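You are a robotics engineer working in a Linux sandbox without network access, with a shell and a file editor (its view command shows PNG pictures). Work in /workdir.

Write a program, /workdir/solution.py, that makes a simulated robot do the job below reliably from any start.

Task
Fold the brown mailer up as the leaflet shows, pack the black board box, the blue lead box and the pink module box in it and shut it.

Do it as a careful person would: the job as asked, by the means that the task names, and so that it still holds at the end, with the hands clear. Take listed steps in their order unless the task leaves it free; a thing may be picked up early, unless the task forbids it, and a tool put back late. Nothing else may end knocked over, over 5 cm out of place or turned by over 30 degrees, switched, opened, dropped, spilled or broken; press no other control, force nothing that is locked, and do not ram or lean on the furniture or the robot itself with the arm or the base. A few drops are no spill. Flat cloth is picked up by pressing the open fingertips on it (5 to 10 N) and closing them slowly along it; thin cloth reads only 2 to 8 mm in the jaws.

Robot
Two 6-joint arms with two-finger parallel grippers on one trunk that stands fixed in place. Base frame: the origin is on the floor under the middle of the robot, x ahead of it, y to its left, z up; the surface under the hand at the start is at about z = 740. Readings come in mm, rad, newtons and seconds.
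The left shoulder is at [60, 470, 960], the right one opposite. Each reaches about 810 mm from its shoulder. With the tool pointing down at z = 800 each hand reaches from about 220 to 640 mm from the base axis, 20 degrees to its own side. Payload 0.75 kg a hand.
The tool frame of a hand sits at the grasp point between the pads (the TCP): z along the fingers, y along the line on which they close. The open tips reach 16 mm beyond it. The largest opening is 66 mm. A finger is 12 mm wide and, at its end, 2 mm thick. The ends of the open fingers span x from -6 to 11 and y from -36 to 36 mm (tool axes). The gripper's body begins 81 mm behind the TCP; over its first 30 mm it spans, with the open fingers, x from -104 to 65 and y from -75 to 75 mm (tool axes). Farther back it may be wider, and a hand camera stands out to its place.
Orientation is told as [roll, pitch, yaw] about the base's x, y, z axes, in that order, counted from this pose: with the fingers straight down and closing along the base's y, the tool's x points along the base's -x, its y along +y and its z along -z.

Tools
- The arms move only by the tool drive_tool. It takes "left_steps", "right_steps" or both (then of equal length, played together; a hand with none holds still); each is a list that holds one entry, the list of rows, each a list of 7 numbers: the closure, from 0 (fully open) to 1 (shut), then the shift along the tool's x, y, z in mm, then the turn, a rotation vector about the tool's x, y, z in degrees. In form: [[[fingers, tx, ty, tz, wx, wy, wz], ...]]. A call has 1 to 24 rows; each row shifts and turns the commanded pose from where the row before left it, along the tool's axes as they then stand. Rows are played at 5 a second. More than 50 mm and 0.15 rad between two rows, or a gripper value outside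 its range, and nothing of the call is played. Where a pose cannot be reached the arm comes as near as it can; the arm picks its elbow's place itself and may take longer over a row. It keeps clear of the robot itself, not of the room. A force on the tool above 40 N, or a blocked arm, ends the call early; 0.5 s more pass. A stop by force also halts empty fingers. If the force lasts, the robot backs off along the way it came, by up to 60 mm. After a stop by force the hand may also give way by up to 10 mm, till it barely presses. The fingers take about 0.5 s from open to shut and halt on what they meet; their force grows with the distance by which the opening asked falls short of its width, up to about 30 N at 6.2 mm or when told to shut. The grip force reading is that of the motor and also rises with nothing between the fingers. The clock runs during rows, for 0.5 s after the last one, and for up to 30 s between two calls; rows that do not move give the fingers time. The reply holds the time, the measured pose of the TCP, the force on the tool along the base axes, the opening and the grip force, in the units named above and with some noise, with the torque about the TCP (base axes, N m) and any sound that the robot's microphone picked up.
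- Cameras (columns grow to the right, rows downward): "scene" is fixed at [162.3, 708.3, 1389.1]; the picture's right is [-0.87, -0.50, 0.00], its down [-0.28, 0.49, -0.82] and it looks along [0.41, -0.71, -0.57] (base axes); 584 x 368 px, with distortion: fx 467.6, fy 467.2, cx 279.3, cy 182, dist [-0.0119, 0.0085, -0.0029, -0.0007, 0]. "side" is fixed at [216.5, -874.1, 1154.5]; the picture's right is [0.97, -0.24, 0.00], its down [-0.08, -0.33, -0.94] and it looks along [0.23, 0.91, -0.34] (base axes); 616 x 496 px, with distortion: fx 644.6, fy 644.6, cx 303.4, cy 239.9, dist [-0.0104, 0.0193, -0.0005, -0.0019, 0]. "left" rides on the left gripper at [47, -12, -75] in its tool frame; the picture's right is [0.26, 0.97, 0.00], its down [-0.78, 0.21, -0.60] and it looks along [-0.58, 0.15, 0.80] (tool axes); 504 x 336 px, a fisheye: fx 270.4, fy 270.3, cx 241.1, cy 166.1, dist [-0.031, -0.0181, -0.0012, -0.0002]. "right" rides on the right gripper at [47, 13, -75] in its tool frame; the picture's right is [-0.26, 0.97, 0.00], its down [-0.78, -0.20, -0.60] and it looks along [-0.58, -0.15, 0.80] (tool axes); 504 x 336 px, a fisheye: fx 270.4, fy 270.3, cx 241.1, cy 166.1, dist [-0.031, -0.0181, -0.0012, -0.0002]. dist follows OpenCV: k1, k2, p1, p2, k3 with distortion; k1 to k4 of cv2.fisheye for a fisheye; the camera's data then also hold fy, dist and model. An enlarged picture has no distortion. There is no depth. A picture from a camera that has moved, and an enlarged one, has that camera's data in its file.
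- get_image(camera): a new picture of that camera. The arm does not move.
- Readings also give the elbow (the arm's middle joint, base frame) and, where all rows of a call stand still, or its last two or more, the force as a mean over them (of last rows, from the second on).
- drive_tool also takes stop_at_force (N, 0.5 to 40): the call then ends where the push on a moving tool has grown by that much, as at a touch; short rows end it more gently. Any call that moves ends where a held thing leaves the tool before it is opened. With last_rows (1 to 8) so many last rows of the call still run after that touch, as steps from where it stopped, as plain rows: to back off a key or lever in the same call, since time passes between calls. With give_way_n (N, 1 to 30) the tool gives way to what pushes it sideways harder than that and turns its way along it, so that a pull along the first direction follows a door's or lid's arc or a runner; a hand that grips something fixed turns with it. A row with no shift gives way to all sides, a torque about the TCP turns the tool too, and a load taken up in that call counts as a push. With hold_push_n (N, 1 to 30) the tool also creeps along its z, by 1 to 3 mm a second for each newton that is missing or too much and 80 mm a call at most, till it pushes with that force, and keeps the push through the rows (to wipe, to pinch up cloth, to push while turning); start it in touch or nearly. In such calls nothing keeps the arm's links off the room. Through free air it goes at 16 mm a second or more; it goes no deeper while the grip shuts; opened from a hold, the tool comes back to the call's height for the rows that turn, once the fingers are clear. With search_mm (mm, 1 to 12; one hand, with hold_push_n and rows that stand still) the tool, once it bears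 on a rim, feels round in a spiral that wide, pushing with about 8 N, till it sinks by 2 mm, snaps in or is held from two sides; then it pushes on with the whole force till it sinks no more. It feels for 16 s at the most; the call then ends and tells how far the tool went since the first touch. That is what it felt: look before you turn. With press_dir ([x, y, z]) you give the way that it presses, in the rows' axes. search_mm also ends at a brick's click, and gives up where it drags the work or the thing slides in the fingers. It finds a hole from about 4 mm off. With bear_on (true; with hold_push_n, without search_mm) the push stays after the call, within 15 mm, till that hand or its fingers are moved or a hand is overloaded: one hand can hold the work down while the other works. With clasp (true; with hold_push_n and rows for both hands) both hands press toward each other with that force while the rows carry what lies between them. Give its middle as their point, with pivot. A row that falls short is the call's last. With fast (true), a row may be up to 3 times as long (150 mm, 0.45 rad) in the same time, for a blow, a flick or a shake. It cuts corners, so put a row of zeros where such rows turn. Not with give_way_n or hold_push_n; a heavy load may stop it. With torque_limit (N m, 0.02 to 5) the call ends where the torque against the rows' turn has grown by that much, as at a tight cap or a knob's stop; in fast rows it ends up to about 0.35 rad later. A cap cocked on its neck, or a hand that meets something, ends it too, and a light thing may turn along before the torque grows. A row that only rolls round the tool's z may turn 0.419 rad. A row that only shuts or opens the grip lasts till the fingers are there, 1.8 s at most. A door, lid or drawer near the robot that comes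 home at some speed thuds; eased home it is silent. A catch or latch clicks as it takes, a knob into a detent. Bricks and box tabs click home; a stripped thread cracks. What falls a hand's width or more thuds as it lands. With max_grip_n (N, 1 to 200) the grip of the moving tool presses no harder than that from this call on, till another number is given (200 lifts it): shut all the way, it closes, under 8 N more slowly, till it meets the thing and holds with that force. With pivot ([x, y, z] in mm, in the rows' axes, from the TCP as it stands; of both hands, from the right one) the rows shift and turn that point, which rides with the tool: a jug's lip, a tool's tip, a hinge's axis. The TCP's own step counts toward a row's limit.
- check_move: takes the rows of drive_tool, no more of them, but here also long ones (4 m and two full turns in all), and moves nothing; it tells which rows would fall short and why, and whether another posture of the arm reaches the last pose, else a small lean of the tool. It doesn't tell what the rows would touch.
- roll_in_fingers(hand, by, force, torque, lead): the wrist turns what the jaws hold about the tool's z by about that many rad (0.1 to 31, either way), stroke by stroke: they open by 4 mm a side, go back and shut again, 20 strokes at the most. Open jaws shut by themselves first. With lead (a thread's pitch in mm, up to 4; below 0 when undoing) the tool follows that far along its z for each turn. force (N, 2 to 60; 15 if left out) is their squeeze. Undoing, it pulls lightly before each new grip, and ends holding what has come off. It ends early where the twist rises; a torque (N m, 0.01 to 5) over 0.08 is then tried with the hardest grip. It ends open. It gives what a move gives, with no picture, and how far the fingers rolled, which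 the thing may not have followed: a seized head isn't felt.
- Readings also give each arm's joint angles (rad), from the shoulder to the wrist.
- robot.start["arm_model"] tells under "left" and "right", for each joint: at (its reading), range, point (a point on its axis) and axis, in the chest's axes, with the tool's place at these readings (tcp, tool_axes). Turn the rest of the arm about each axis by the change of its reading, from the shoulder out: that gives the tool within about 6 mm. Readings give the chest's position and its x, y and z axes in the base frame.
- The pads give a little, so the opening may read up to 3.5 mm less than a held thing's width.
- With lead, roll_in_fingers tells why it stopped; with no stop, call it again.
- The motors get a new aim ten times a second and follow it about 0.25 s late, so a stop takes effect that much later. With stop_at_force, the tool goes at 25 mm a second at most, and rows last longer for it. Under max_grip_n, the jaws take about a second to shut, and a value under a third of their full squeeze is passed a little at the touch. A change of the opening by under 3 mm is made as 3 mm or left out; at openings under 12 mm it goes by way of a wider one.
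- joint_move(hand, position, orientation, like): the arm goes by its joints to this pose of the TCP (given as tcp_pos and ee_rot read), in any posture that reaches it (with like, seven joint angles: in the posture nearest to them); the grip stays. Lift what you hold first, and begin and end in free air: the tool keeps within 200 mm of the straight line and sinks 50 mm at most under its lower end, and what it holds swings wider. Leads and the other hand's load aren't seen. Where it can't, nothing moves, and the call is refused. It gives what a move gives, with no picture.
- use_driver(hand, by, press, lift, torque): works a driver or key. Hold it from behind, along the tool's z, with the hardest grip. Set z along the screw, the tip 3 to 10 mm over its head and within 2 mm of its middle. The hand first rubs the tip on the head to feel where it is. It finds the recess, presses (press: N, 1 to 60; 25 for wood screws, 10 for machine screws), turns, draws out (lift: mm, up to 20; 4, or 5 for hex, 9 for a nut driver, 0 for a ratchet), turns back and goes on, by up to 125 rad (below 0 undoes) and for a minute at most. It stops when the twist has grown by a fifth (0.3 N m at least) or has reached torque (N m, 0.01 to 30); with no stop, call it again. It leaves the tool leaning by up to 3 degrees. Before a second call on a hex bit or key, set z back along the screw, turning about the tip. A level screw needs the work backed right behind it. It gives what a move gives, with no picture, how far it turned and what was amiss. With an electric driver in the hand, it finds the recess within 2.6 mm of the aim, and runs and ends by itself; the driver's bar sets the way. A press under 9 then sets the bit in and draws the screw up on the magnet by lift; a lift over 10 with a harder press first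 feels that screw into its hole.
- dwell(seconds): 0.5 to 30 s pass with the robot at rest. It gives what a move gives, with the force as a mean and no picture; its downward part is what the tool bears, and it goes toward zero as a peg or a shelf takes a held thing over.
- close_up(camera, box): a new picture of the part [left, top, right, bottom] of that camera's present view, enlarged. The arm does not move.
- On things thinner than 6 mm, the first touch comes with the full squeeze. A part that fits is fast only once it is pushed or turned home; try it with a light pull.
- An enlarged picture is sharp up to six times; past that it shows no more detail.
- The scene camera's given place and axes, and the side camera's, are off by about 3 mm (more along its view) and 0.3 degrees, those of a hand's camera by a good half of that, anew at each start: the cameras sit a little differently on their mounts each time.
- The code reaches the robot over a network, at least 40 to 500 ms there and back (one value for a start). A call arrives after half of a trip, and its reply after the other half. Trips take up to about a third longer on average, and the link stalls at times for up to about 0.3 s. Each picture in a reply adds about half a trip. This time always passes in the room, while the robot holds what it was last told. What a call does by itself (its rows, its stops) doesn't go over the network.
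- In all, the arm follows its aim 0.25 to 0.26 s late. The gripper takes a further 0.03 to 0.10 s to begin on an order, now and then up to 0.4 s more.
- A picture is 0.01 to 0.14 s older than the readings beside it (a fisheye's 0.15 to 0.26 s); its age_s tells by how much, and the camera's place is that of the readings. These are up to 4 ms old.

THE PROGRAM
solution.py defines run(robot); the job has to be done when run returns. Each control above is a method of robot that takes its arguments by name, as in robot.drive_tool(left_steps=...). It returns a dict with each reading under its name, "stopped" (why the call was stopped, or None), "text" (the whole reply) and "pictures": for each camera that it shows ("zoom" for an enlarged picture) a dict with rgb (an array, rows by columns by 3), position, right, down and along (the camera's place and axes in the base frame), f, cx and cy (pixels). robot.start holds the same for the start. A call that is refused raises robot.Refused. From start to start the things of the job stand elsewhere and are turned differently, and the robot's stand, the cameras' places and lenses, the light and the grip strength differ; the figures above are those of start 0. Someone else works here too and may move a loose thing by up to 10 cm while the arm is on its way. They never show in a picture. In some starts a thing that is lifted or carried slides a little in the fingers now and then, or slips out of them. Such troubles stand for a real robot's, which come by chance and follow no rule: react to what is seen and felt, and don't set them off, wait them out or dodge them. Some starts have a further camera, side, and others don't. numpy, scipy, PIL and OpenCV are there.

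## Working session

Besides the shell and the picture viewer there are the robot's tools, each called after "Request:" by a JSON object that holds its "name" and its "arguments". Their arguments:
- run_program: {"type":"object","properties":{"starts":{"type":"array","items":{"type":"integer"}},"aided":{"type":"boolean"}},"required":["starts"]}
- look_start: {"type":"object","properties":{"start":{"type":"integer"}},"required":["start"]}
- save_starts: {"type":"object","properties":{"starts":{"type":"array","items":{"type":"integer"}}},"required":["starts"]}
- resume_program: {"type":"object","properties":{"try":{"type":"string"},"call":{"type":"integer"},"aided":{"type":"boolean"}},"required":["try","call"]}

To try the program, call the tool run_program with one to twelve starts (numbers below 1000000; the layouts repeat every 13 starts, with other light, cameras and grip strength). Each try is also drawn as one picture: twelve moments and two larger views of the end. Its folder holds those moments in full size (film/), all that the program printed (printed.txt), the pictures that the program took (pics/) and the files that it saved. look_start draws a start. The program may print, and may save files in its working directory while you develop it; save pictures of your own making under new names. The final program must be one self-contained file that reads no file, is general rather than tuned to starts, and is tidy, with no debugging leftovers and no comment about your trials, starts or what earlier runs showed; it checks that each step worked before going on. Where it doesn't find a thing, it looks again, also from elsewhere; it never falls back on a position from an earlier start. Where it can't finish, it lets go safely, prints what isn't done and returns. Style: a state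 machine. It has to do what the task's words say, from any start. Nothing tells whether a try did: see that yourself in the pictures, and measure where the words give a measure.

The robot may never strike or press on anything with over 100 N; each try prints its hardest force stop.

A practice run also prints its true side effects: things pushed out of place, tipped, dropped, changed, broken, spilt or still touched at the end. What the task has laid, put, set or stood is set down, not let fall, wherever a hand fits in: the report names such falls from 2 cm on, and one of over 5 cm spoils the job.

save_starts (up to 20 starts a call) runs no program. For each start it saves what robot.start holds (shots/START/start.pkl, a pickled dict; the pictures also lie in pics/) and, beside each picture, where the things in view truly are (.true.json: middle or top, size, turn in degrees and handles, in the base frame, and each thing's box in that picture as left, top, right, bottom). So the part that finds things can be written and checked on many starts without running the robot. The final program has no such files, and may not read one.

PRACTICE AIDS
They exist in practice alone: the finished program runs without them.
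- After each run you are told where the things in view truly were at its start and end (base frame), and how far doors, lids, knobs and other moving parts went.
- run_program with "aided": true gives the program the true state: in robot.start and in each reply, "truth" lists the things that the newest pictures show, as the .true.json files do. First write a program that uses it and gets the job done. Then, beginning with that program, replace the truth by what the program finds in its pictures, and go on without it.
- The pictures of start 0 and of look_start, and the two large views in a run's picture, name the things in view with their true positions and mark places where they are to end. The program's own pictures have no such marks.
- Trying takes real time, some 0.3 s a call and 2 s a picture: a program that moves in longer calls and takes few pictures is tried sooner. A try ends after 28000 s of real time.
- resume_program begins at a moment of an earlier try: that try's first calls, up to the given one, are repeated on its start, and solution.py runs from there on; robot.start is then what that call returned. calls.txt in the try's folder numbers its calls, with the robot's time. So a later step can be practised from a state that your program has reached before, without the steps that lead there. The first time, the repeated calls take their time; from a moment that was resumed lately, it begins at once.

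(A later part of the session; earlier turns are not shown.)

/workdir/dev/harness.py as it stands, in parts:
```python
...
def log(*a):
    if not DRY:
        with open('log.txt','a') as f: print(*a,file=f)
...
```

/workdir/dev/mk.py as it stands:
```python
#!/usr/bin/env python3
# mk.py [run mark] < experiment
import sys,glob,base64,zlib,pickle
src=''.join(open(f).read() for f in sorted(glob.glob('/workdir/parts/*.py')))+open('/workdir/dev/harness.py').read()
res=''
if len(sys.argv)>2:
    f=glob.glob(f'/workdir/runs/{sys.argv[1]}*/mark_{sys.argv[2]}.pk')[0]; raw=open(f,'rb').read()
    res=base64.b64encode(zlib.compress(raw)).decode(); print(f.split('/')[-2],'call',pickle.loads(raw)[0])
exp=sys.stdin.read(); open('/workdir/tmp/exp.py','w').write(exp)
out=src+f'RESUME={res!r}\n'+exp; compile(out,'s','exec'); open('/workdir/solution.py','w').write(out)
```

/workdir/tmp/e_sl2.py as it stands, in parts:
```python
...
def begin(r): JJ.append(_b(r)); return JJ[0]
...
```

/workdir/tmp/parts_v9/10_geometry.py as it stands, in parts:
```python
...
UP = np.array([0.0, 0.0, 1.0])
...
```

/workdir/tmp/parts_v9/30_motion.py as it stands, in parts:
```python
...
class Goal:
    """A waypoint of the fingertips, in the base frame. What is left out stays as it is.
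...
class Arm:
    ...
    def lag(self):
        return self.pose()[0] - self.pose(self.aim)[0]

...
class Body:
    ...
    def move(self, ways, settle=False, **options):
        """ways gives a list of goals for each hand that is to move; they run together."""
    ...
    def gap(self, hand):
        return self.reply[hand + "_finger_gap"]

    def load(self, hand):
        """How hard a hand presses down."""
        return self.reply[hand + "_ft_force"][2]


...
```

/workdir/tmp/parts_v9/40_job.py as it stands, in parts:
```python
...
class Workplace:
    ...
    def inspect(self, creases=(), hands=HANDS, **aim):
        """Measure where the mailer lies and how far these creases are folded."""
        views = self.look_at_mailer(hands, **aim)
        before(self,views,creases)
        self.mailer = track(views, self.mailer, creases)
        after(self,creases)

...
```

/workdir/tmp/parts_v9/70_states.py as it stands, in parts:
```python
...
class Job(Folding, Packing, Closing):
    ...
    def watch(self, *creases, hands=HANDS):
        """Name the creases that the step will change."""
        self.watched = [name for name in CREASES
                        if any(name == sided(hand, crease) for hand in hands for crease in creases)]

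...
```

View /workdir/tmp/m.png

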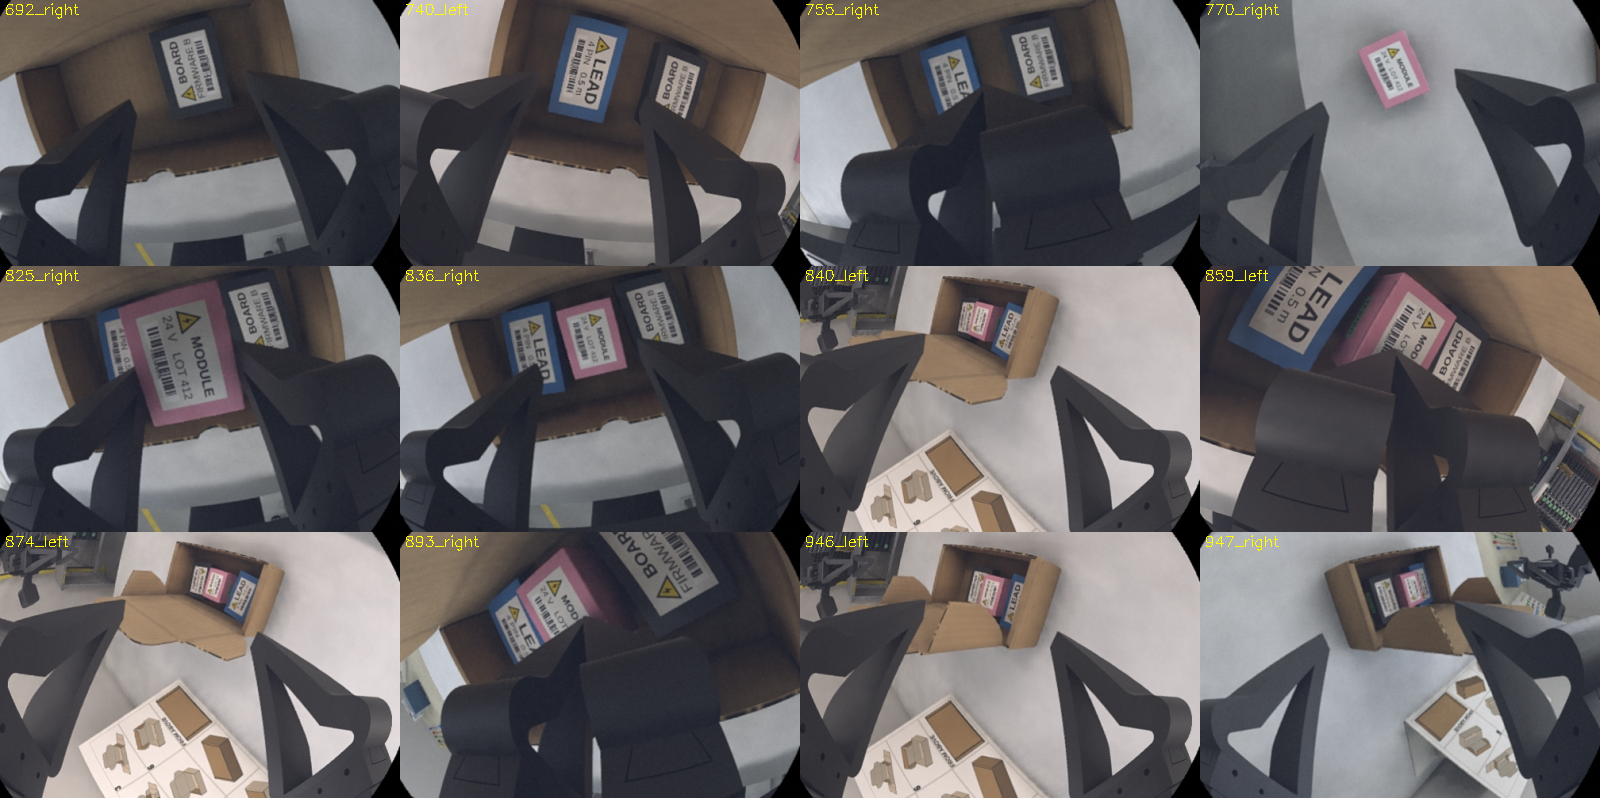

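```bash
cd /workdir && python3 - <<'E'
import glob,re,numpy as np
for f in sorted(glob.glob('runs/0[6-9]*/log.txt')):
    L=open(f).read().split('\n'); out=[]; cur=''; pos=''
    for l in L:
        if l.startswith('MARK'): cur=l.split()[1]
        if l.startswith('LOOK'): pos=l.split()[2:5]
        if l.startswith('  items') and (cur.startswith(('pack_pink','wing','lid'))):
            d={n:float(x.split()[1]) for n,x in re.findall(r'(black|blue|pink) \[([^\]]*)\]',l)}
            out.append(f"{cur[:6]}:"+'/'.join(f"{d[n]:.0f}" if n in d else '-' for n in('black','pink','blue'))+f"@{pos[1]}")
    if len(out)>2: print(f[5:17],*out[-5:])
E
grep -A12 "MARK wing_left1" runs/090_start112/log.txt | cut -c1-160
```

```text
061_start1/l pack_p:-53/1/47@-14 wing_r:-54/1/47@-15 wing_l:-54/-0/47@-13 lid1:-55/1/47@-14 lid1:-54/1/47@-13
061_start4/l wing_r:-57/-2/54@-21 wing_l:-57/0/55@-19 wing_l:-57/-1/55@-17 lid1:-58/-2/55@-18 lid1:-57/-1/55@-17
063_start4/l pack_p:-58/1/57@-19 wing_r:-58/1/57@-22 wing_l:-58/0/58@-21
064_start16/ pack_p:-53/4/56@-17 wing_r:-53/4/56@-18 wing_l:-53/3/56@-15 lid1:-54/3/56@-14 lid1:-53/4/56@-16
064_start19/ pack_p:-53/3/54@-23 wing_r:-53/5/54@-23 wing_l:-53/5/54@-20 lid1:-54/5/54@-19 lid1:-54/6/55@-20
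065_start12/ wing_r:-57/0/52@-8 wing_l:-57/-0/53@-5 wing_l:-56/-1/54@-5 lid1:-57/-2/53@-4 lid1:-56/-1/54@-4
070_start18/ pack_p:-53/4/54@-22 wing_r:-53/5/55@-22 wing_l:-53/5/54@-22 lid1:-53/5/55@-21 lid1:-53/5/55@-20
070_start22/ pack_p:-52/3/58@-16 wing_r:-52/4/58@-18 wing_l:-52/3/58@-15 lid1:-51/3/58@-15 lid1:-51/4/58@-14
070_start23/ pack_p:-53/3/54@-34 wing_r:-53/2/53@-37 wing_l:-53/2/54@-34 lid1:-53/2/54@-34 lid1:-53/3/54@-34
070_start24/ pack_p:-49/4/58@-15 wing_r:-50/5/57@-16 wing_l:-49/6/58@-12 lid1:-50/6/57@-12 lid1:-50/6/57@-12
071_start18/ pack_p:-55/2/52@-17 wing_r:-54/-0/52@-20 wing_l:-55/-3/52@-20 lid1:-56/-3/52@-22 lid1:-55/-2/53@-22
074_start25/ wing_r:-52/6/56@-15 wing_l:-54/6/56@-13 wing_l:-52/6/57@-11 lid1:-53/6/57@-10 lid1:-53/6/57@-9
074_start26/ wing_l:-53/5/56@-14 wing_l:-55/3/56@-22 lid2:-56/3/55@-9 lid3:-54/4/56@-19 lid4:-54/4/57@-15
074_start28/ pack_p:-53/4/56@-14 wing_r:-53/5/57@-15 wing_l:-53/5/57@-12 lid1:-53/5/56@-12 lid1:-53/5/56@-12
077_start26/ wing_l:-53/5/56@-15 lid1:-53/5/56@-17 lid1:-53/5/56@-17
078_start33/ pack_p:-52/4/55@-17 wing_r:-52/6/55@-18 wing_l:-52/6/56@-15 lid1:-52/6/55@-15 lid1:-52/6/55@-15
078_start34/ pack_p:-46/7/60@-17 wing_r:-46/9/60@-17 wing_l:-46/9/61@-15 lid2:-45/10/61@-15 lid2:-45/10/61@-15
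078_start40/ pack_p:-50/3/56@-17 wing_r:-50/3/55@-19 wing_l:-49/3/56@-17 lid1:-50/3/56@-17 lid1:-50/2/56@-15
078_start42/ pack_p:-54/3/56@-25 wing_r:-53/2/56@-27 wing_l:-54/2/56@-23 lid1:-54/2/56@-26 lid1:-55/2/56@-25
078_start43/ wing_r:-52/1/56@-25 wing_r:-52/1/55@-26 wing_l:-52/-0/55@-24 lid1:-53/-0/55@-27 lid1:-52/1/56@-25
078_start44/ pack_p:-50/3/55@-16 wing_r:-50/3/55@-17 wing_l:-50/4/54@-15 lid1:-50/4/54@-14 lid1:-50/4/54@-13
080_start106 pack_p:-55/4/57@-22 wing_r:-55/4/58@-23 wing_l:-55/4/58@-23 lid1:-55/4/58@-23 lid1:-55/4/58@-20
090_start111 pack_p:-52/1/54@-27 wing_r:-52/1/54@-28 wing_l:-52/1/54@-26 lid1:-53/1/54@-30 lid1:-52/1/55@-29
090_start112 pack_p:-51/6/60@-13 wing_r:-52/6/59@-14 wing_l:-52/6/59@-11 lid1:-52/7/60@-12 lid1:-51/7/60@-13
MARK wing_left1 818 t=1560
GLANCE
   glance 0 77438 77438
GLANCE
   glance 5 67253 67010
     wing from -0 l [ 80.7 131.6 104.3] lag [-2.8  1.3 -0.8] F [-3.8  0.2  2.8] gap 0.0
     swept l [ 37.4  59.1 111.6] lag [ 1. -0.  4.] F [-2.7  2.5  1.6] gap 0.0
LOOK 851 413 -11 3.1 err -4.3 1.3 0.1 lid=-3(-1) LW=91(91) | LFE=90 LI=94 LR=85 RBE=90 RFE=90 RI=87
  items black [ 10.3 -51.6  12. ] 4 t0 blue [ 7.1 58.7 13. ] -3 t0 pink [ 6.3  5.7 20. ] 2 t0
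MARK lid1 851 t=1635
GLANCE
   glance 0 79640 79640
GLANCE
```

```bash
cd /workdir && P=runs/093_start113/pics; python3 - <<'E'
import cv2,numpy as np
P='/workdir/runs/093_start113/pics/'
ims=[]
for n in ['845','879','913','951','990','1029','1084']:
    i=cv2.imread(P+n+'_zoom.png'); h,w=i.shape[:2]; i=cv2.resize(i[int(.1*h):int(.9*h),int(.3*w):int(.72*w)],(300,360),interpolation=cv2.INTER_CUBIC); cv2.putText(i,n,(4,14),0,0.5,(0,255,255),1); ims.append(i)
for n in ['843_left','877_left','911_left','949_left','988_left','1027_left','1082_left','844_right','878_right','912_right','950_right','989_right','1028_right','1083_right']:
    i=cv2.imread(P+n+'.png'); i=cv2.resize(i[0:230,130:360],(300,300),interpolation=cv2.INTER_CUBIC); cv2.putText(i,n,(4,14),0,0.5,(0,255,255),1); ims.append(i)
cv2.imwrite('/workdir/tmp/m.png',cv2.resize(np.vstack([np.hstack(ims[a:a+7]) for a in (0,7,14)]),None,fx=.8,fy=.8,interpolation=cv2.INTER_AREA))
E
```

```text
(no output)
```

View /workdir/tmp/m.png

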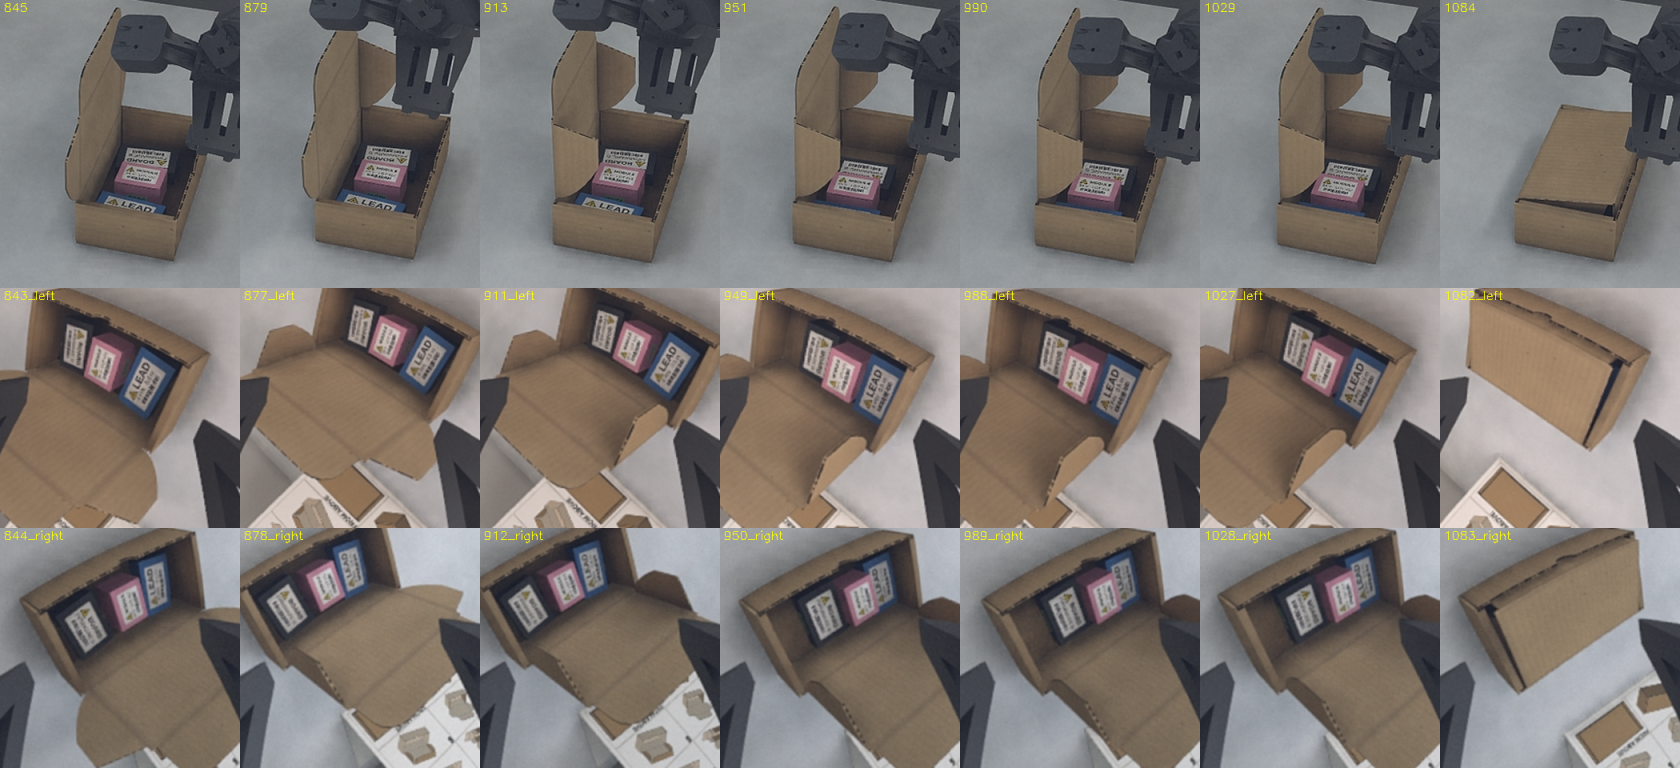

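```bash
cd /workdir && cat > solution.py <<'E'
import numpy as np, cv2
def run(robot):
    s=robot.start
    for h in ('left','right'): print([s[h+k] for k in ('_tcp_pos','_ee_rot','_ft_force','_finger_gap')])
    r=robot.get_image(camera='right'); cv2.imwrite('a.png',r['pictures']['right']['rgb'][:,:,::-1])
    for cam,f in (('scene','b'),('side','c')):
        c=robot.get_image(camera=cam)['pictures'][cam]
        d=np.array([420,-10,860])-c['position']; z=d@c['along']; u=c['cx']+c['f']*(d@c['right'])/z; v=c['cy']+c['f']*(d@c['down'])/z; w=c['f']*220/z
        r=robot.close_up(camera=cam,box=[int(max(0,u-w)),int(max(0,v-w)),int(u+w),int(min(c['rgb'].shape[0]-1,v+w))]); cv2.imwrite(f+'.png',r['pictures']['zoom']['rgb'][:,:,::-1])
        print([(t['name'][-12:],t['centre'],t.get('tilt'),t.get('now')) for t in r.get('truth',[]) if t['name'].endswith(('mailer','lid','flap'))])
E
cat > tmp/abc.py <<'E'
import cv2,numpy as np,sys
rows=[]
for r in sys.argv[1:]:
    ims=[cv2.imread(f'/workdir/runs/{r}/{n}.png') for n in 'abc']
    rows.append(np.hstack([cv2.resize(i,(500,400),interpolation=cv2.INTER_AREA) for i in ims]))
cv2.imwrite('/workdir/tmp/m.png',np.vstack(rows))
E
mv tmp/abc.py dev/three.py
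```

```text
(no output)
```

Request:
{"name": "resume_program", "arguments": {"try": "093_start113", "call": 873, "aided": true}}

```text
start 113: the program ran to its end; ended at 1636 s after 5 calls; force stops 0; side effects: sample mailer left inner is still touched; sample mailer left dust is still touched; picture: runs/094_start113/film.png
truly, at the start (base frame, mm): brown mailer middle [344.0, -70.0, 741.0], turned -77.0 degrees; black board box middle [659.0, -226.0, 749.0], turned -8.0 degrees; brown mailer inside top [348.0, -69.0, 743.0], turned -77.0 degrees; blue lead box middle [543.0, 303.0, 750.0], turned -94.0 degrees; pink module box middle [414.0, -323.0, 757.0], turned 179.0 degrees; brown mailer right outer wall middle [373.0, -199.0, 741.0], turned to -0.0 degrees (shut 90.0, open 0.0); brown mailer right wall top middle [380.0, -231.0, 741.0], turned to 0.0 degrees (shut 90.0, open 0.0); brown mailer right inner wall middle [387.0, -262.0, 741.0], turned to 0.0 degrees (shut 90.0, open 0.0); brown mailer left wall top middle [308.0, 91.0, 741.0], turned to 0.0 degrees (shut 90.0, open 0.0); brown mailer left inner wall middle [301.0, 122.0, 741.0], turned to 0.0 degrees (shut 90.0, open 0.0); brown mailer right front ear middle [289.0, -210.0, 741.0], turned to -0.0 degrees (shut 90.0, open 0.0); brown mailer left outer wall middle [315.0, 60.0, 741.0], turned to -0.0 degrees (shut 90.0, open 0.0); brown mailer left back ear middle [399.0, 71.0, 741.0], turned to 0.0 degrees (shut 90.0, open 0.0); brown mailer right back ear middle [453.0, -173.0, 741.0], turned to 0.0 degrees (shut 90.0, open 0.0); brown mailer left front ear middle [235.0, 34.0, 741.0], turned to -0.0 degrees (shut 90.0, open 0.0); brown mailer front wall middle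 [261.0, -88.0, 741.0], turned to 0.0 degrees (shut 90.0, open 0.0)
truly, at the end (base frame, mm): brown mailer middle [388.0, -14.0, 792.0], turned -98.0 degrees; black board box middle [393.0, -25.0, 811.0], turned -8.0 degrees; brown mailer inside top [392.0, -14.0, 794.0], turned -98.0 degrees; blue lead box middle [407.0, 53.0, 767.0], turned 172.0 degrees; pink module box middle [401.0, 18.0, 794.0], turned 172.0 degrees; brown mailer left wall top middle [405.0, 100.0, 793.0], turned to 94.9 degrees (shut 90.0, open 0.0); brown mailer left outer wall middle [403.0, 89.0, 766.0], turned to 89.6 degrees (shut 90.0, open 0.0); brown mailer left inner wall middle [402.0, 83.0, 769.0], turned to 85.5 degrees (shut 90.0, open 0.0); brown mailer left back ear middle [435.0, 81.0, 767.0], turned to 89.5 degrees (shut 90.0, open 0.0); brown mailer left front ear middle [371.0, 90.0, 767.0], turned to 89.5 degrees (shut 90.0, open 0.0); brown mailer right lid wing middle [418.0, -43.0, 936.0], turned to 90.4 degrees (shut 90.0, open 0.0); brown mailer left lid wing middle [441.0, 109.0, 848.0], turned to 110.1 degrees (shut 90.0, open 0.0); brown mailer right wall top middle [380.0, -72.0, 892.0], turned to 92.5 degrees (shut 90.0, open 0.0); brown mailer right back ear middle [410.0, -91.0, 867.0], turned to 89.5 degrees (shut 90.0, open 0.0); brown mailer lid middle [451.0, 33.0, 890.0], turned to 4.4 degrees (shut 90.0, open 0.0); brown mailer back wall middle [447.0, -8.0, 818.0], turned to 88.6 degrees (shut 90.0, open 0.0)
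truly, parts that move: brown mailer right outer wall turns from 90 (shut) to 0 (open) degrees: -0 at the start, -0.1 to 90.5 on the way, 89.5 at the end; brown mailer right wall top turns from 90 (shut) to 0 (open) degrees: 0 at the start, -0.2 to 98.2 on the way, 92.5 at the end; brown mailer right inner wall turns from 90 (shut) to 0 (open) degrees: 0 at the start, -0.1 to 109.2 on the way, 86.8 at the end; brown mailer left wall top turns from 90 (shut) to 0 (open) degrees: 0 at the start, -0.8 to 99.3 on the way, 94.9 at the end; brown mailer left inner wall turns from 90 (shut) to 0 (open) degrees: 0 at the start, -0.1 to 102.9 on the way, 85.5 at the end; brown mailer right front ear turns from 90 (shut) to 0 (open) degrees: -0 at the start, -63.8 to 153.4 on the way, 89.5 at the end; brown mailer left outer wall turns from 90 (shut) to 0 (open) degrees: -0 at the start, -0.2 to 90.5 on the way, 89.6 at the end; brown mailer left back ear turns from 90 (shut) to 0 (open) degrees: 0 at the start, -71.5 to 151.8 on the way, 89.5 at the end
[[407.5, 98.9, 790.1], [-0.895, -0.026, -0.086], [0.6, 1.3, 13.6], 14.7]
[[464.3, -65.1, 958.9], [0.056, -0.321, 1.543], [-1.3, -1.8, -1.8], 0.0]
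[('brown mailer', [388.0, -14.0, 792.0], 30, None), ('n mailer lid', [451.0, 33.0, 890.0], None, 4.4)]
[('brown mailer', [388.0, -14.0, 792.0], 30, None), ('n mailer lid', [451.0, 33.0, 890.0], None, 4.4)]
```

Request:
{"name": "resume_program", "arguments": {"try": "093_start113", "call": 876, "aided": true}}

```text
start 113: the program ran to its end; ended at 1641 s after 5 calls; force stops 0; side effects: sample mailer left inner is still touched; sample mailer left dust is still touched; picture: runs/095_start113/film.png
truly, at the start (base frame, mm): brown mailer middle [344.0, -70.0, 741.0], turned -77.0 degrees; black board box middle [659.0, -226.0, 749.0], turned -8.0 degrees; brown mailer inside top [348.0, -69.0, 743.0], turned -77.0 degrees; blue lead box middle [543.0, 303.0, 750.0], turned -94.0 degrees; pink module box middle [414.0, -323.0, 757.0], turned 179.0 degrees; brown mailer right outer wall middle [373.0, -199.0, 741.0], turned to -0.0 degrees (shut 90.0, open 0.0); brown mailer right wall top middle [380.0, -231.0, 741.0], turned to 0.0 degrees (shut 90.0, open 0.0); brown mailer right inner wall middle [387.0, -262.0, 741.0], turned to 0.0 degrees (shut 90.0, open 0.0); brown mailer left wall top middle [308.0, 91.0, 741.0], turned to 0.0 degrees (shut 90.0, open 0.0); brown mailer left inner wall middle [301.0, 122.0, 741.0], turned to 0.0 degrees (shut 90.0, open 0.0); brown mailer right front ear middle [289.0, -210.0, 741.0], turned to -0.0 degrees (shut 90.0, open 0.0); brown mailer left outer wall middle [315.0, 60.0, 741.0], turned to -0.0 degrees (shut 90.0, open 0.0); brown mailer left back ear middle [399.0, 71.0, 741.0], turned to 0.0 degrees (shut 90.0, open 0.0); brown mailer right back ear middle [453.0, -173.0,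 741.0], turned to 0.0 degrees (shut 90.0, open 0.0); brown mailer left front ear middle [235.0, 34.0, 741.0], turned to -0.0 degrees (shut 90.0, open 0.0); brown mailer front wall middle [261.0, -88.0, 741.0], turned to 0.0 degrees (shut 90.0, open 0.0)
truly, at the end (base frame, mm): brown mailer middle [387.0, -14.0, 793.0], turned -99.0 degrees; black board box middle [392.0, -25.0, 811.0], turned -9.0 degrees; brown mailer inside top [391.0, -14.0, 794.0], turned -99.0 degrees; blue lead box middle [407.0, 52.0, 767.0], turned 171.0 degrees; pink module box middle [400.0, 18.0, 795.0], turned 171.0 degrees; brown mailer left wall top middle [405.0, 100.0, 793.0], turned to 94.9 degrees (shut 90.0, open 0.0); brown mailer left outer wall middle [403.0, 89.0, 766.0], turned to 89.6 degrees (shut 90.0, open 0.0); brown mailer left inner wall middle [402.0, 83.0, 769.0], turned to 85.5 degrees (shut 90.0, open 0.0); brown mailer left front ear middle [371.0, 90.0, 767.0], turned to 89.5 degrees (shut 90.0, open 0.0); brown mailer left lid wing middle [441.0, 109.0, 848.0], turned to 110.9 degrees (shut 90.0, open 0.0); brown mailer right lid wing middle [417.0, -42.0, 936.0], turned to 90.4 degrees (shut 90.0, open 0.0); brown mailer back wall middle [446.0, -8.0, 818.0], turned to 88.7 degrees (shut 90.0, open 0.0); brown mailer front wall middle [334.0, 9.0, 818.0], turned to 89.6 degrees (shut 90.0, open 0.0); brown mailer lid middle [450.0, 34.0, 891.0], turned to 4.5 degrees (shut 90.0, open 0.0); brown mailer right wall top middle [379.0, -71.0, 893.0], turned to 92.5 degrees (shut 90.0, open 0.0); brown mailer right back ear middle [408.0, -91.0, 868.0], turned to 89.5 degrees (shut 90.0, open 0.0)
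truly, parts that move: brown mailer right outer wall turns from 90 (shut) to 0 (open) degrees: -0 at the start, -0 to -0 on the way, -0 at the end; brown mailer right wall top turns from 90 (shut) to 0 (open) degrees: 0 at the start, 0 to 92.5 on the way, 92.5 at the end; brown mailer right inner wall turns from 90 (shut) to 0 (open) degrees: 0 at the start, 0 to 0 on the way, 0 at the end; brown mailer left wall top turns from 90 (shut) to 0 (open) degrees: 0 at the start, 0 to 94.9 on the way, 94.9 at the end; brown mailer left inner wall turns from 90 (shut) to 0 (open) degrees: 0 at the start, 0 to 85.5 on the way, 85.5 at the end; brown mailer right front ear turns from 90 (shut) to 0 (open) degrees: -0 at the start, -0 to -0 on the way, -0 at the end; brown mailer left outer wall turns from 90 (shut) to 0 (open) degrees: -0 at the start, -0 to 89.6 on the way, 89.6 at the end; brown mailer left back ear turns from 90 (shut) to 0 (open) degrees: 0 at the start, 0 to 0 on the way, 0 at the end
[[407.5, 98.9, 789.9], [-0.895, -0.024, -0.084], [0.8, 1.1, 13.3], 14.7]
[[467.5, -85.5, 1022.9], [0.052, -0.32, 1.539], [-0.1, -0.4, -2.2], 0.0]
[('brown mailer', [387.0, -14.0, 793.0], 30, None), ('n mailer lid', [450.0, 34.0, 891.0], None, 4.5)]
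[('brown mailer', [387.0, -14.0, 793.0], 30, None), ('n mailer lid', [450.0, 34.0, 891.0], None, 4.5)]
```

```bash
cd /workdir && P=runs/093_start113/pics; python3 dev/mont.py 3 520 $P/{916_left,924_left,926_zoom,927_zoom}.png runs/094_start113/{b,c}.png; grep -n "hold_rim" parts/*.py; grep -h -B1 -A3 "MARK lid1" runs/090_start11[12]/log.txt | head; grep -n "def has_moved" -A22 parts/22_track.py
```

```text
parts/40_job.py:82:    def hold_rim(self, hand, down=LIGHT_HOLD):
parts/40_job.py:302:                self.hold_rim(hand, 6)
parts/70_states.py:215:        self.hold_rim("left")
  items black [  7.2 -52.3  12. ] 4 t0 blue [ 3.9 53.9 13. ] 0 t0 pink [ 4.   0.9 20. ] 1 t0
MARK lid1 797 t=1620
GLANCE
   glance 0 80983 80983
GLANCE
--
  items black [ 10.3 -51.6  12. ] 4 t0 blue [ 7.1 58.7 13. ] -3 t0 pink [ 6.3  5.7 20. ] 2 t0
MARK lid1 851 t=1635
GLANCE
   glance 0 79640 79640
85:def has_moved(views, mailer):
86-    seen = located(views, mailer)
87-    shift = np.linalg.norm(seen.origin - mailer.origin) + 2 * abs(seen.heading - mailer.heading)
88-    log('   glance',round(shift),round(support(views, seen)),round(support(views, mailer)))
89-    return shift > 8 and support(views, seen) > 1.15 * support(views, mailer)
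90-
91-
92-def track(views, mailer, creases):
93-    """The mailer as the pictures show it, starting from how it is thought to be."""
94-    mailer = refined(views, located(views, mailer), [], [8, 5])
95-    moves = [{name: 1} for name in creases]
96-    moves += [{name: 1, parent: -1} for name in creases for parent in creases
97-              if parent == PANELS[name][0] and PANELS[name][2] == PANELS[parent][2]]
98-    fits = []
99-    for order in (moves, moves[::-1]):
100-        fit = mailer
101-        for span, step in ((20, 4), (88, 4), (24, 3), (6, 1)):
102-            for move in order:
103-                fit = scan(views, fit, move, np.arange(-span, span + 1, step))
104-        fits.append(refined(views, fit, creases, [5, 3]))
105-    return max(fits, key=lambda fit: support(views, fit))
```

View /workdir/tmp/m.png

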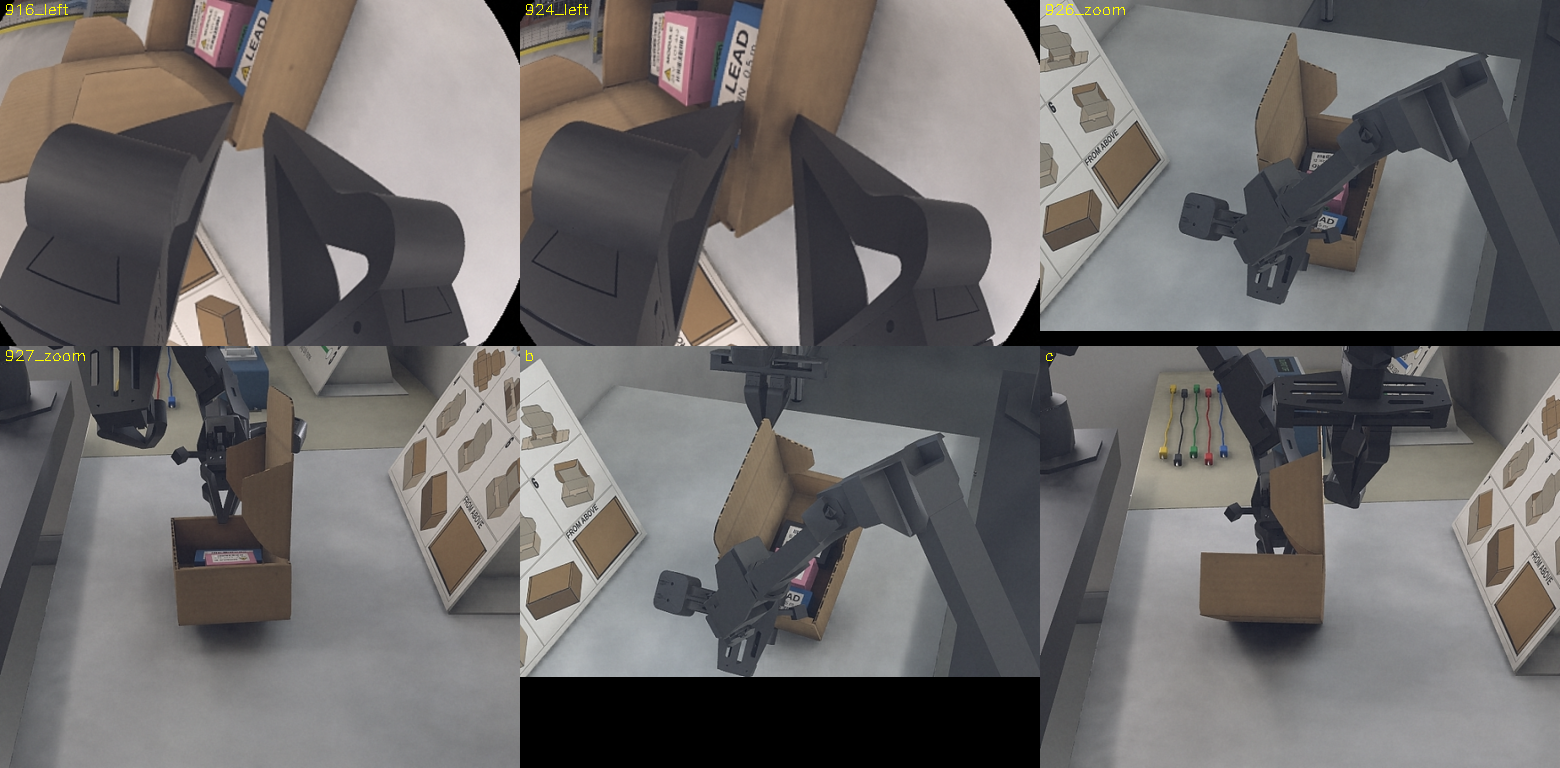

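```bash
cd /workdir && sed -n 1,84p parts/22_track.py; cat dev/vl.py | head -40; echo "UNTIL='lid1'" | python3 dev/mk.py
```

```text
# ---------------------------------------------------------------- following the mailer

def blank_map():
    """For each square millimetre of the flat blank, the number of its panel counted from one."""
    cells = np.zeros((440, 480), np.uint8)
    for number, outline in enumerate(OUTLINES.values(), 1):
        cv2.fillPoly(cells, [np.round(outline[:, 1::-1] + [240, 140]).astype(np.int32)], number)
    return cells


BLANK_MAP = blank_map()


def panel_at(points):
    cells = np.clip(points[..., :2] + [140.5, 240.5], 0, [439, 479]).astype(int)
    return BLANK_MAP[cells[..., 0], cells[..., 1]].astype(int) - 1


def cut_edges():
    """Points along the edges where the card is cut, and the numbers of their panels."""
    borders = [border_samples(panel[3], 2.5) for panel in PANELS.values()]
    points = [flat[panel_at(flat + 2 * outward) < 0] for flat, outward in borders]
    return np.vstack(points), np.repeat(np.arange(len(points)), list(map(len, points)))


CUT_POINTS, CUT_PANELS = cut_edges()


def add_evidence(cam):
    """Mark where a picture shows card, where it surely does not, and where it has edges."""
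    colours = cam["colours"]
    light = (brownness(colours) < 0.06) & (colours.mean(-1) > 0.55)
    cam["votes"] = is_card(colours).astype(np.float32) - light
    shade = np.log(colours.sum(-1) + 0.2)
    slope = np.hypot(cv2.Sobel(shade, -1, 1, 0), cv2.Sobel(shade, -1, 0, 1)) / 8
    edges = cv2.GaussianBlur(np.minimum(slope / 0.06, 1), (0, 0), 1) - 0.33
    cam["edges"] = np.where(grown(cam["votes"] > 0, 3), edges, 0).astype(np.float32)


def support(views, mailer):
    """How well the pictures bear out a mailer, by its silhouette and its cut edges."""
    frames = mailer.frames()
    rots, shifts = map(np.array, zip(*frames.values()))
    places = np.einsum("nij,nj->ni", rots[CUT_PANELS], CUT_POINTS) + shifts[CUT_PANELS]
    local = (places - shifts[:, None]) @ rots
    numbers = np.arange(len(frames))[:, None]
    total = 0.0
    for cam in views:
        total += (cam["votes"] * silhouette(cam, frames)).sum()
        ray = (cam["position"] - shifts[:, None]) @ rots - local
        part = (CARD / 2 - local[..., 2]) / (ray[..., 2] + 1e-9)
        covered = (part > 0.01) & (panel_at(local + part[..., None] * ray) == numbers)
        pixels = project(cam, places[~covered.any(0)])
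        once = np.unique(pixels // 4 @ [1, 9999], return_index=True)[1]
        total += 30 * np.nansum(sample(cam["edges"], pixels[None, once]))
    return total


def scan(views, mailer, move, steps):
    """The best of these steps along one way in which the mailer may differ."""
    options = [mailer.changed(move, step * np.array(list(move.values()))) for step in steps]
    gains = [support(views, option) - 5 * abs(step) for option, step in zip(options, steps)]
    return options[int(np.argmax(gains))]


def refined(views, mailer, creases, reaches):
    keys = [*PLACE, *creases]
    x = fit_contours(lambda x: (views, mailer.changed(keys, x)),
                     [15, 15, 5] + [3] * len(creases), reaches)[0]
    return mailer.changed(keys, x)


def located(views, mailer):
    """The mailer, slid and turned to about where the pictures show it."""
    for cam in views:
        add_evidence(cam)
    for steps in (np.arange(-120, 121, 12), np.arange(-36, 37, 6), np.arange(-9, 10, 3)):
        for move in ({"x": 1}, {"y": 1}, {"heading": 0.3}):
            mailer = scan(views, mailer, move, steps)
    return mailer


# helpers for saved looks
import sys,glob,pickle,numpy as np,cv2
def load():
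    G={'__name__':'s'}; exec(''.join(open(f).read() for f in sorted(glob.glob('/workdir/parts/*.py')))+open('/workdir/dev/harness.py').read()+'\nRESUME=""',G); return G
def look(G,f):
    d=pickle.load(open(f,'rb'))
    for c in d['views']:
        c['rgb']=cv2.imdecode(c['png'],1)
        if 'hid' in c: c['hidden']=np.unpackbits(c['hid']).reshape(c['rgb'].shape[:2])>0
        c['colours']=G['balanced'](c,d['white'][c['name']])
    return d
def mont(ims,cols,w,out='/workdir/tmp/m.png'):
    ims=[cv2.resize(i,(w,int(i.shape[0]*w/i.shape[1])),interpolation=cv2.INTER_AREA if i.shape[1]>w else cv2.INTER_CUBIC) for i in ims]; rows=[]
    for k in range(0,len(ims),cols):
        r=ims[k:k+cols]; h=max(i.shape[0] for i in r); r=[np.pad(i,((0,h-i.shape[0]),(0,0),(0,0))) for i in r]+[np.zeros((h,w,3),np.uint8)]*(cols-len(r)); rows.append(np.hstack(r))
    cv2.imwrite(out,np.vstack(rows)[:,:,::-1])
```

Request:
{"name": "run_program", "arguments": {"starts": [113,125], "aided": true}}

```text
start 113: the program ran to its end; ended at 1616 s after 877 calls; force stops 0; side effects: none; picture: runs/096_start113/film.png
truly, at the start (base frame, mm): brown mailer middle [344.0, -70.0, 741.0], turned -77.0 degrees; black board box middle [659.0, -226.0, 749.0], turned -8.0 degrees; brown mailer inside top [348.0, -69.0, 743.0], turned -77.0 degrees; blue lead box middle [543.0, 303.0, 750.0], turned -94.0 degrees; pink module box middle [414.0, -323.0, 757.0], turned 179.0 degrees; brown mailer right outer wall middle [373.0, -199.0, 741.0], turned to -0.0 degrees (shut 90.0, open 0.0); brown mailer right wall top middle [380.0, -231.0, 741.0], turned to 0.0 degrees (shut 90.0, open 0.0); brown mailer right inner wall middle [387.0, -262.0, 741.0], turned to 0.0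 degrees (shut 90.0, open 0.0); brown mailer left wall top middle [308.0, 91.0, 741.0], turned to 0.0 degrees (shut 90.0, open 0.0); brown mailer left inner wall middle [301.0, 122.0, 741.0], turned to 0.0 degrees (shut 90.0, open 0.0); brown mailer right front ear middle [289.0, -210.0, 741.0], turned to -0.0 degrees (shut 90.0, open 0.0); brown mailer left outer wall middle [315.0, 60.0, 741.0], turned to -0.0 degrees (shut 90.0, open 0.0); brown mailer left back ear middle [399.0, 71.0, 741.0], turned to 0.0 degrees (shut 90.0, open 0.0); brown mailer right back ear middle [453.0, -173.0, 741.0], turned to 0.0 degrees (shut 90.0, open 0.0); brown mailer left front ear middle [235.0, 34.0, 741.0], turned to -0.0 degrees (shut 90.0, open 0.0); brown mailer front wall middle [261.0, -88.0, 741.0], turned to 0.0 degrees (shut 90.0, open 0.0)
truly, at the end (base frame, mm): brown mailer middle [410.0, -12.0, 741.0], turned -88.0 degrees; black board box middle [417.0, -66.0, 752.0], turned 5.0 degrees; brown mailer inside top [414.0, -12.0, 743.0], turned -88.0 degrees; blue lead box middle [414.0, 43.0, 753.0], turned 180.0 degrees; pink module box middle [417.0, -10.0, 760.0], turned 4.0 degrees; brown mailer left lid wing middle [445.0, 80.0, 856.0], turned to 93.7 degrees (shut 90.0, open 0.0); brown mailer tuck flap middle [473.0, -10.0, 935.0], turned to 0.1 degrees (shut 90.0, open 0.0); brown mailer right lid wing middle [452.0, -102.0, 856.0], turned to 91.2 degrees (shut 90.0, open 0.0); brown mailer right wall top middle [414.0, -112.0, 799.0], turned to 92.5 degrees (shut 90.0, open 0.0); brown mailer left wall top middle [407.0, 88.0, 799.0], turned to 92.6 degrees (shut 90.0, open 0.0); brown mailer lid middle [470.0, -10.0, 854.0], turned to -1.4 degrees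 (shut 90.0, open 0.0); brown mailer right front ear middle [382.0, -113.0, 769.0], turned to 89.5 degrees (shut 90.0, open 0.0); brown mailer left front ear middle [375.0, 87.0, 769.0], turned to 89.5 degrees (shut 90.0, open 0.0); brown mailer right outer wall middle [414.0, -116.0, 771.0], turned to 89.5 degrees (shut 90.0, open 0.0); brown mailer right inner wall middle [414.0, -108.0, 771.0], turned to 86.7 degrees (shut 90.0, open 0.0); brown mailer left outer wall middle [406.0, 91.0, 771.0], turned to 89.5 degrees (shut 90.0, open 0.0)
truly, parts that move: brown mailer right outer wall turns from 90 (shut) to 0 (open) degrees: -0 at the start, -0.1 to 90.5 on the way, 89.5 at the end; brown mailer right wall top turns from 90 (shut) to 0 (open) degrees: 0 at the start, -0.2 to 98.7 on the way, 92.5 at the end; brown mailer right inner wall turns from 90 (shut) to 0 (open) degrees: 0 at the start, -0.1 to 104.5 on the way, 86.7 at the end; brown mailer left wall top turns from 90 (shut) to 0 (open) degrees: 0 at the start, -0.3 to 99.2 on the way, 92.6 at the end; brown mailer left inner wall turns from 90 (shut) to 0 (open) degrees: 0 at the start, -0.3 to 110.5 on the way, 86.6 at the end; brown mailer right front ear turns from 90 (shut) to 0 (open) degrees: -0 at the start, -68.9 to 152.3 on the way, 89.5 at the end; brown mailer left outer wall turns from 90 (shut) to 0 (open) degrees: -0 at the start, -1.3 to 90.5 on the way, 89.5 at the end; brown mailer left back ear turns from 90 (shut) to 0 (open) degrees: 0 at the start, -68.3 to 151.7 on the way, 89.5 at the end
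 .. lid1

start 125: the program ran to its end; ended at 1731 s after 854 calls; force stops 0; side effects: none; picture: runs/096_start125/film.png
truly, at the start (base frame, mm): brown mailer middle [357.0, -28.0, 741.0], turned -60.0 degrees; black board box middle [362.0, -307.0, 749.0], turned -28.0 degrees; brown mailer inside top [360.0, -26.0, 743.0], turned -60.0 degrees; blue lead box middle [461.0, 249.0, 750.0], turned -11.0 degrees; pink module box middle [526.0, -339.0, 757.0], turned 49.0 degrees; brown mailer left back ear middle [366.0, 122.0, 741.0], turned to 0.0 degrees (shut 90.0, open 0.0); brown mailer left outer wall middle [290.0, 86.0, 741.0], turned to -0.0 degrees (shut 90.0, open 0.0); brown mailer left wall top middle [273.0, 114.0, 741.0], turned to 0.0 degrees (shut 90.0, open 0.0); brown mailer right inner wall middle [456.0, -198.0, 741.0], turned to 0.0 degrees (shut 90.0, open 0.0); brown mailer left inner wall middle [257.0, 142.0, 741.0], turned to 0.0 degrees (shut 90.0, open 0.0); brown mailer left lid wing middle [446.0, 156.0, 741.0], turned to 0.0 degrees (shut 90.0, open 0.0); brown mailer back wall middle [431.0, 15.0, 741.0], turned to -0.0 degrees (shut 90.0, open 0.0); brown mailer right wall top middle [440.0, -170.0, 741.0], turned to 0.0 degrees (shut 90.0, open 0.0); brown mailer left front ear middle [221.0, 37.0, 741.0], turned to -0.0 degrees (shut 90.0, open 0.0); brown mailer right front ear middle [347.0, -178.0, 741.0], turned to -0.0 degrees (shut 90.0, open 0.0); brown mailer lid middle [503.0, 58.0, 741.0], turned to -0.0 degrees (shut 90.0, open 0.0)
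truly, at the end (base frame, mm): brown mailer middle [417.0, -17.0, 741.0], turned -87.0 degrees; black board box middle [429.0, -67.0, 752.0], turned 7.0 degrees; brown mailer inside top [421.0, -17.0, 743.0], turned -87.0 degrees; blue lead box middle [422.0, 40.0, 753.0], turned 0.0 degrees; pink module box middle [421.0, -12.0, 760.0], turned -170.0 degrees; brown mailer right lid wing middle [460.0, -105.0, 856.0], turned to 94.3 degrees (shut 90.0, open 0.0); brown mailer left lid wing middle [451.0, 76.0, 856.0], turned to 91.7 degrees (shut 90.0, open 0.0); brown mailer tuck flap middle [480.0, -14.0, 935.0], turned to 0.1 degrees (shut 90.0, open 0.0); brown mailer right wall top middle [422.0, -117.0, 799.0], turned to 92.5 degrees (shut 90.0, open 0.0); brown mailer left wall top middle [412.0, 83.0, 799.0], turned to 92.6 degrees (shut 90.0, open 0.0); brown mailer lid middle [477.0, -14.0, 854.0], turned to -1.7 degrees (shut 90.0, open 0.0); brown mailer right front ear middle [390.0, -118.0, 769.0], turned to 89.5 degrees (shut 90.0, open 0.0); brown mailer left front ear middle [380.0, 82.0, 769.0], turned to 89.5 degrees (shut 90.0, open 0.0); brown mailer right outer wall middle [422.0, -120.0, 771.0], turned to 89.5 degrees (shut 90.0, open 0.0); brown mailer right inner wall middle [421.0, -113.0, 771.0], turned to 86.8 degrees (shut 90.0, open 0.0); brown mailer left outer wall middle [412.0, 86.0, 771.0], turned to 89.5 degrees (shut 90.0, open 0.0)
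truly, parts that move: brown mailer left back ear turns from 90 (shut) to 0 (open) degrees: 0 at the start, -75.5 to 147.8 on the way, 89.5 at the end; brown mailer left outer wall turns from 90 (shut) to 0 (open) degrees: -0 at the start, -0.6 to 90.5 on the way, 89.5 at the end; brown mailer left wall top turns from 90 (shut) to 0 (open) degrees: 0 at the start, -0.8 to 99.2 on the way, 92.6 at the end; brown mailer right inner wall turns from 90 (shut) to 0 (open) degrees: 0 at the start, -0.1 to 110.3 on the way, 86.8 at the end; brown mailer left inner wall turns from 90 (shut) to 0 (open) degrees: 0 at the start, -0.3 to 110.7 on the way, 86.7 at the end; brown mailer left lid wing turns from 90 (shut) to 0 (open) degrees: 0 at the start, 0 to 153.3 on the way, 91.7 at the end; brown mailer back wall turns from 90 (shut) to 0 (open) degrees: -0 at the start, -0.1 to 161.3 on the way, 89.1 at the end; brown mailer right wall top turns from 90 (shut) to 0 (open) degrees: 0 at the start, -0.2 to 98.9 on the way, 92.5 at the end
 .. lid1
```

```bash
cd /workdir && cat > tmp/rim_exp.py <<'E'
def run(robot):
    j=begin(robot); j.watch('lid','tuck'); tap=j.body.robot
    def test(name,hand,dv,grip,side,dz=0):
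        def at(v,z,**more): return j.at(hand,10,v+dv,z+dz,(0,55,0),finger=-33*(1-grip),grip=grip,**more)
        near=[at(112,66),at(99.5,66,pace=4)] if side else [at(112,75),at(99.5,72,pace=6)]
        j.move({hand:[at(140,100)]}); j.move({hand:near},settle=True)
        j.move({hand:[at(99.5,60,pace=3),Goal(force=-5*UP,rows=2),Goal(rows=2)]}); l1=j.arms[hand].lag()@j.mailer.axes
        j.move({hand:[Goal(force=-14*UP,rows=2),Goal(rows=4)]}); l2=j.arms[hand].lag()@j.mailer.axes
        tap.get_image(camera='side'); m=tap.truth.get('brown mailer')
        log('R',name,dv,dz,l1,l2,round(j.body.load(hand)),j.body.gap(hand),m and (m['centre'],m['tilt']))
        j.move({hand:[Goal(force=np.zeros(3),rows=4),Goal(shift=20*UP,pace=3),at(140,100)]})
        j.inspect()
    for name,grip,side in (('A',0.8,1),('B',0.86,1),('C',0.86,0)):
        for dv in (0,-3,-6,-9,3,5): test(name,'left',dv,grip,side)
E
python3 dev/mk.py 096_start113 lid1 < tmp/rim_exp.py
```

```text
096_start113 call 877
```

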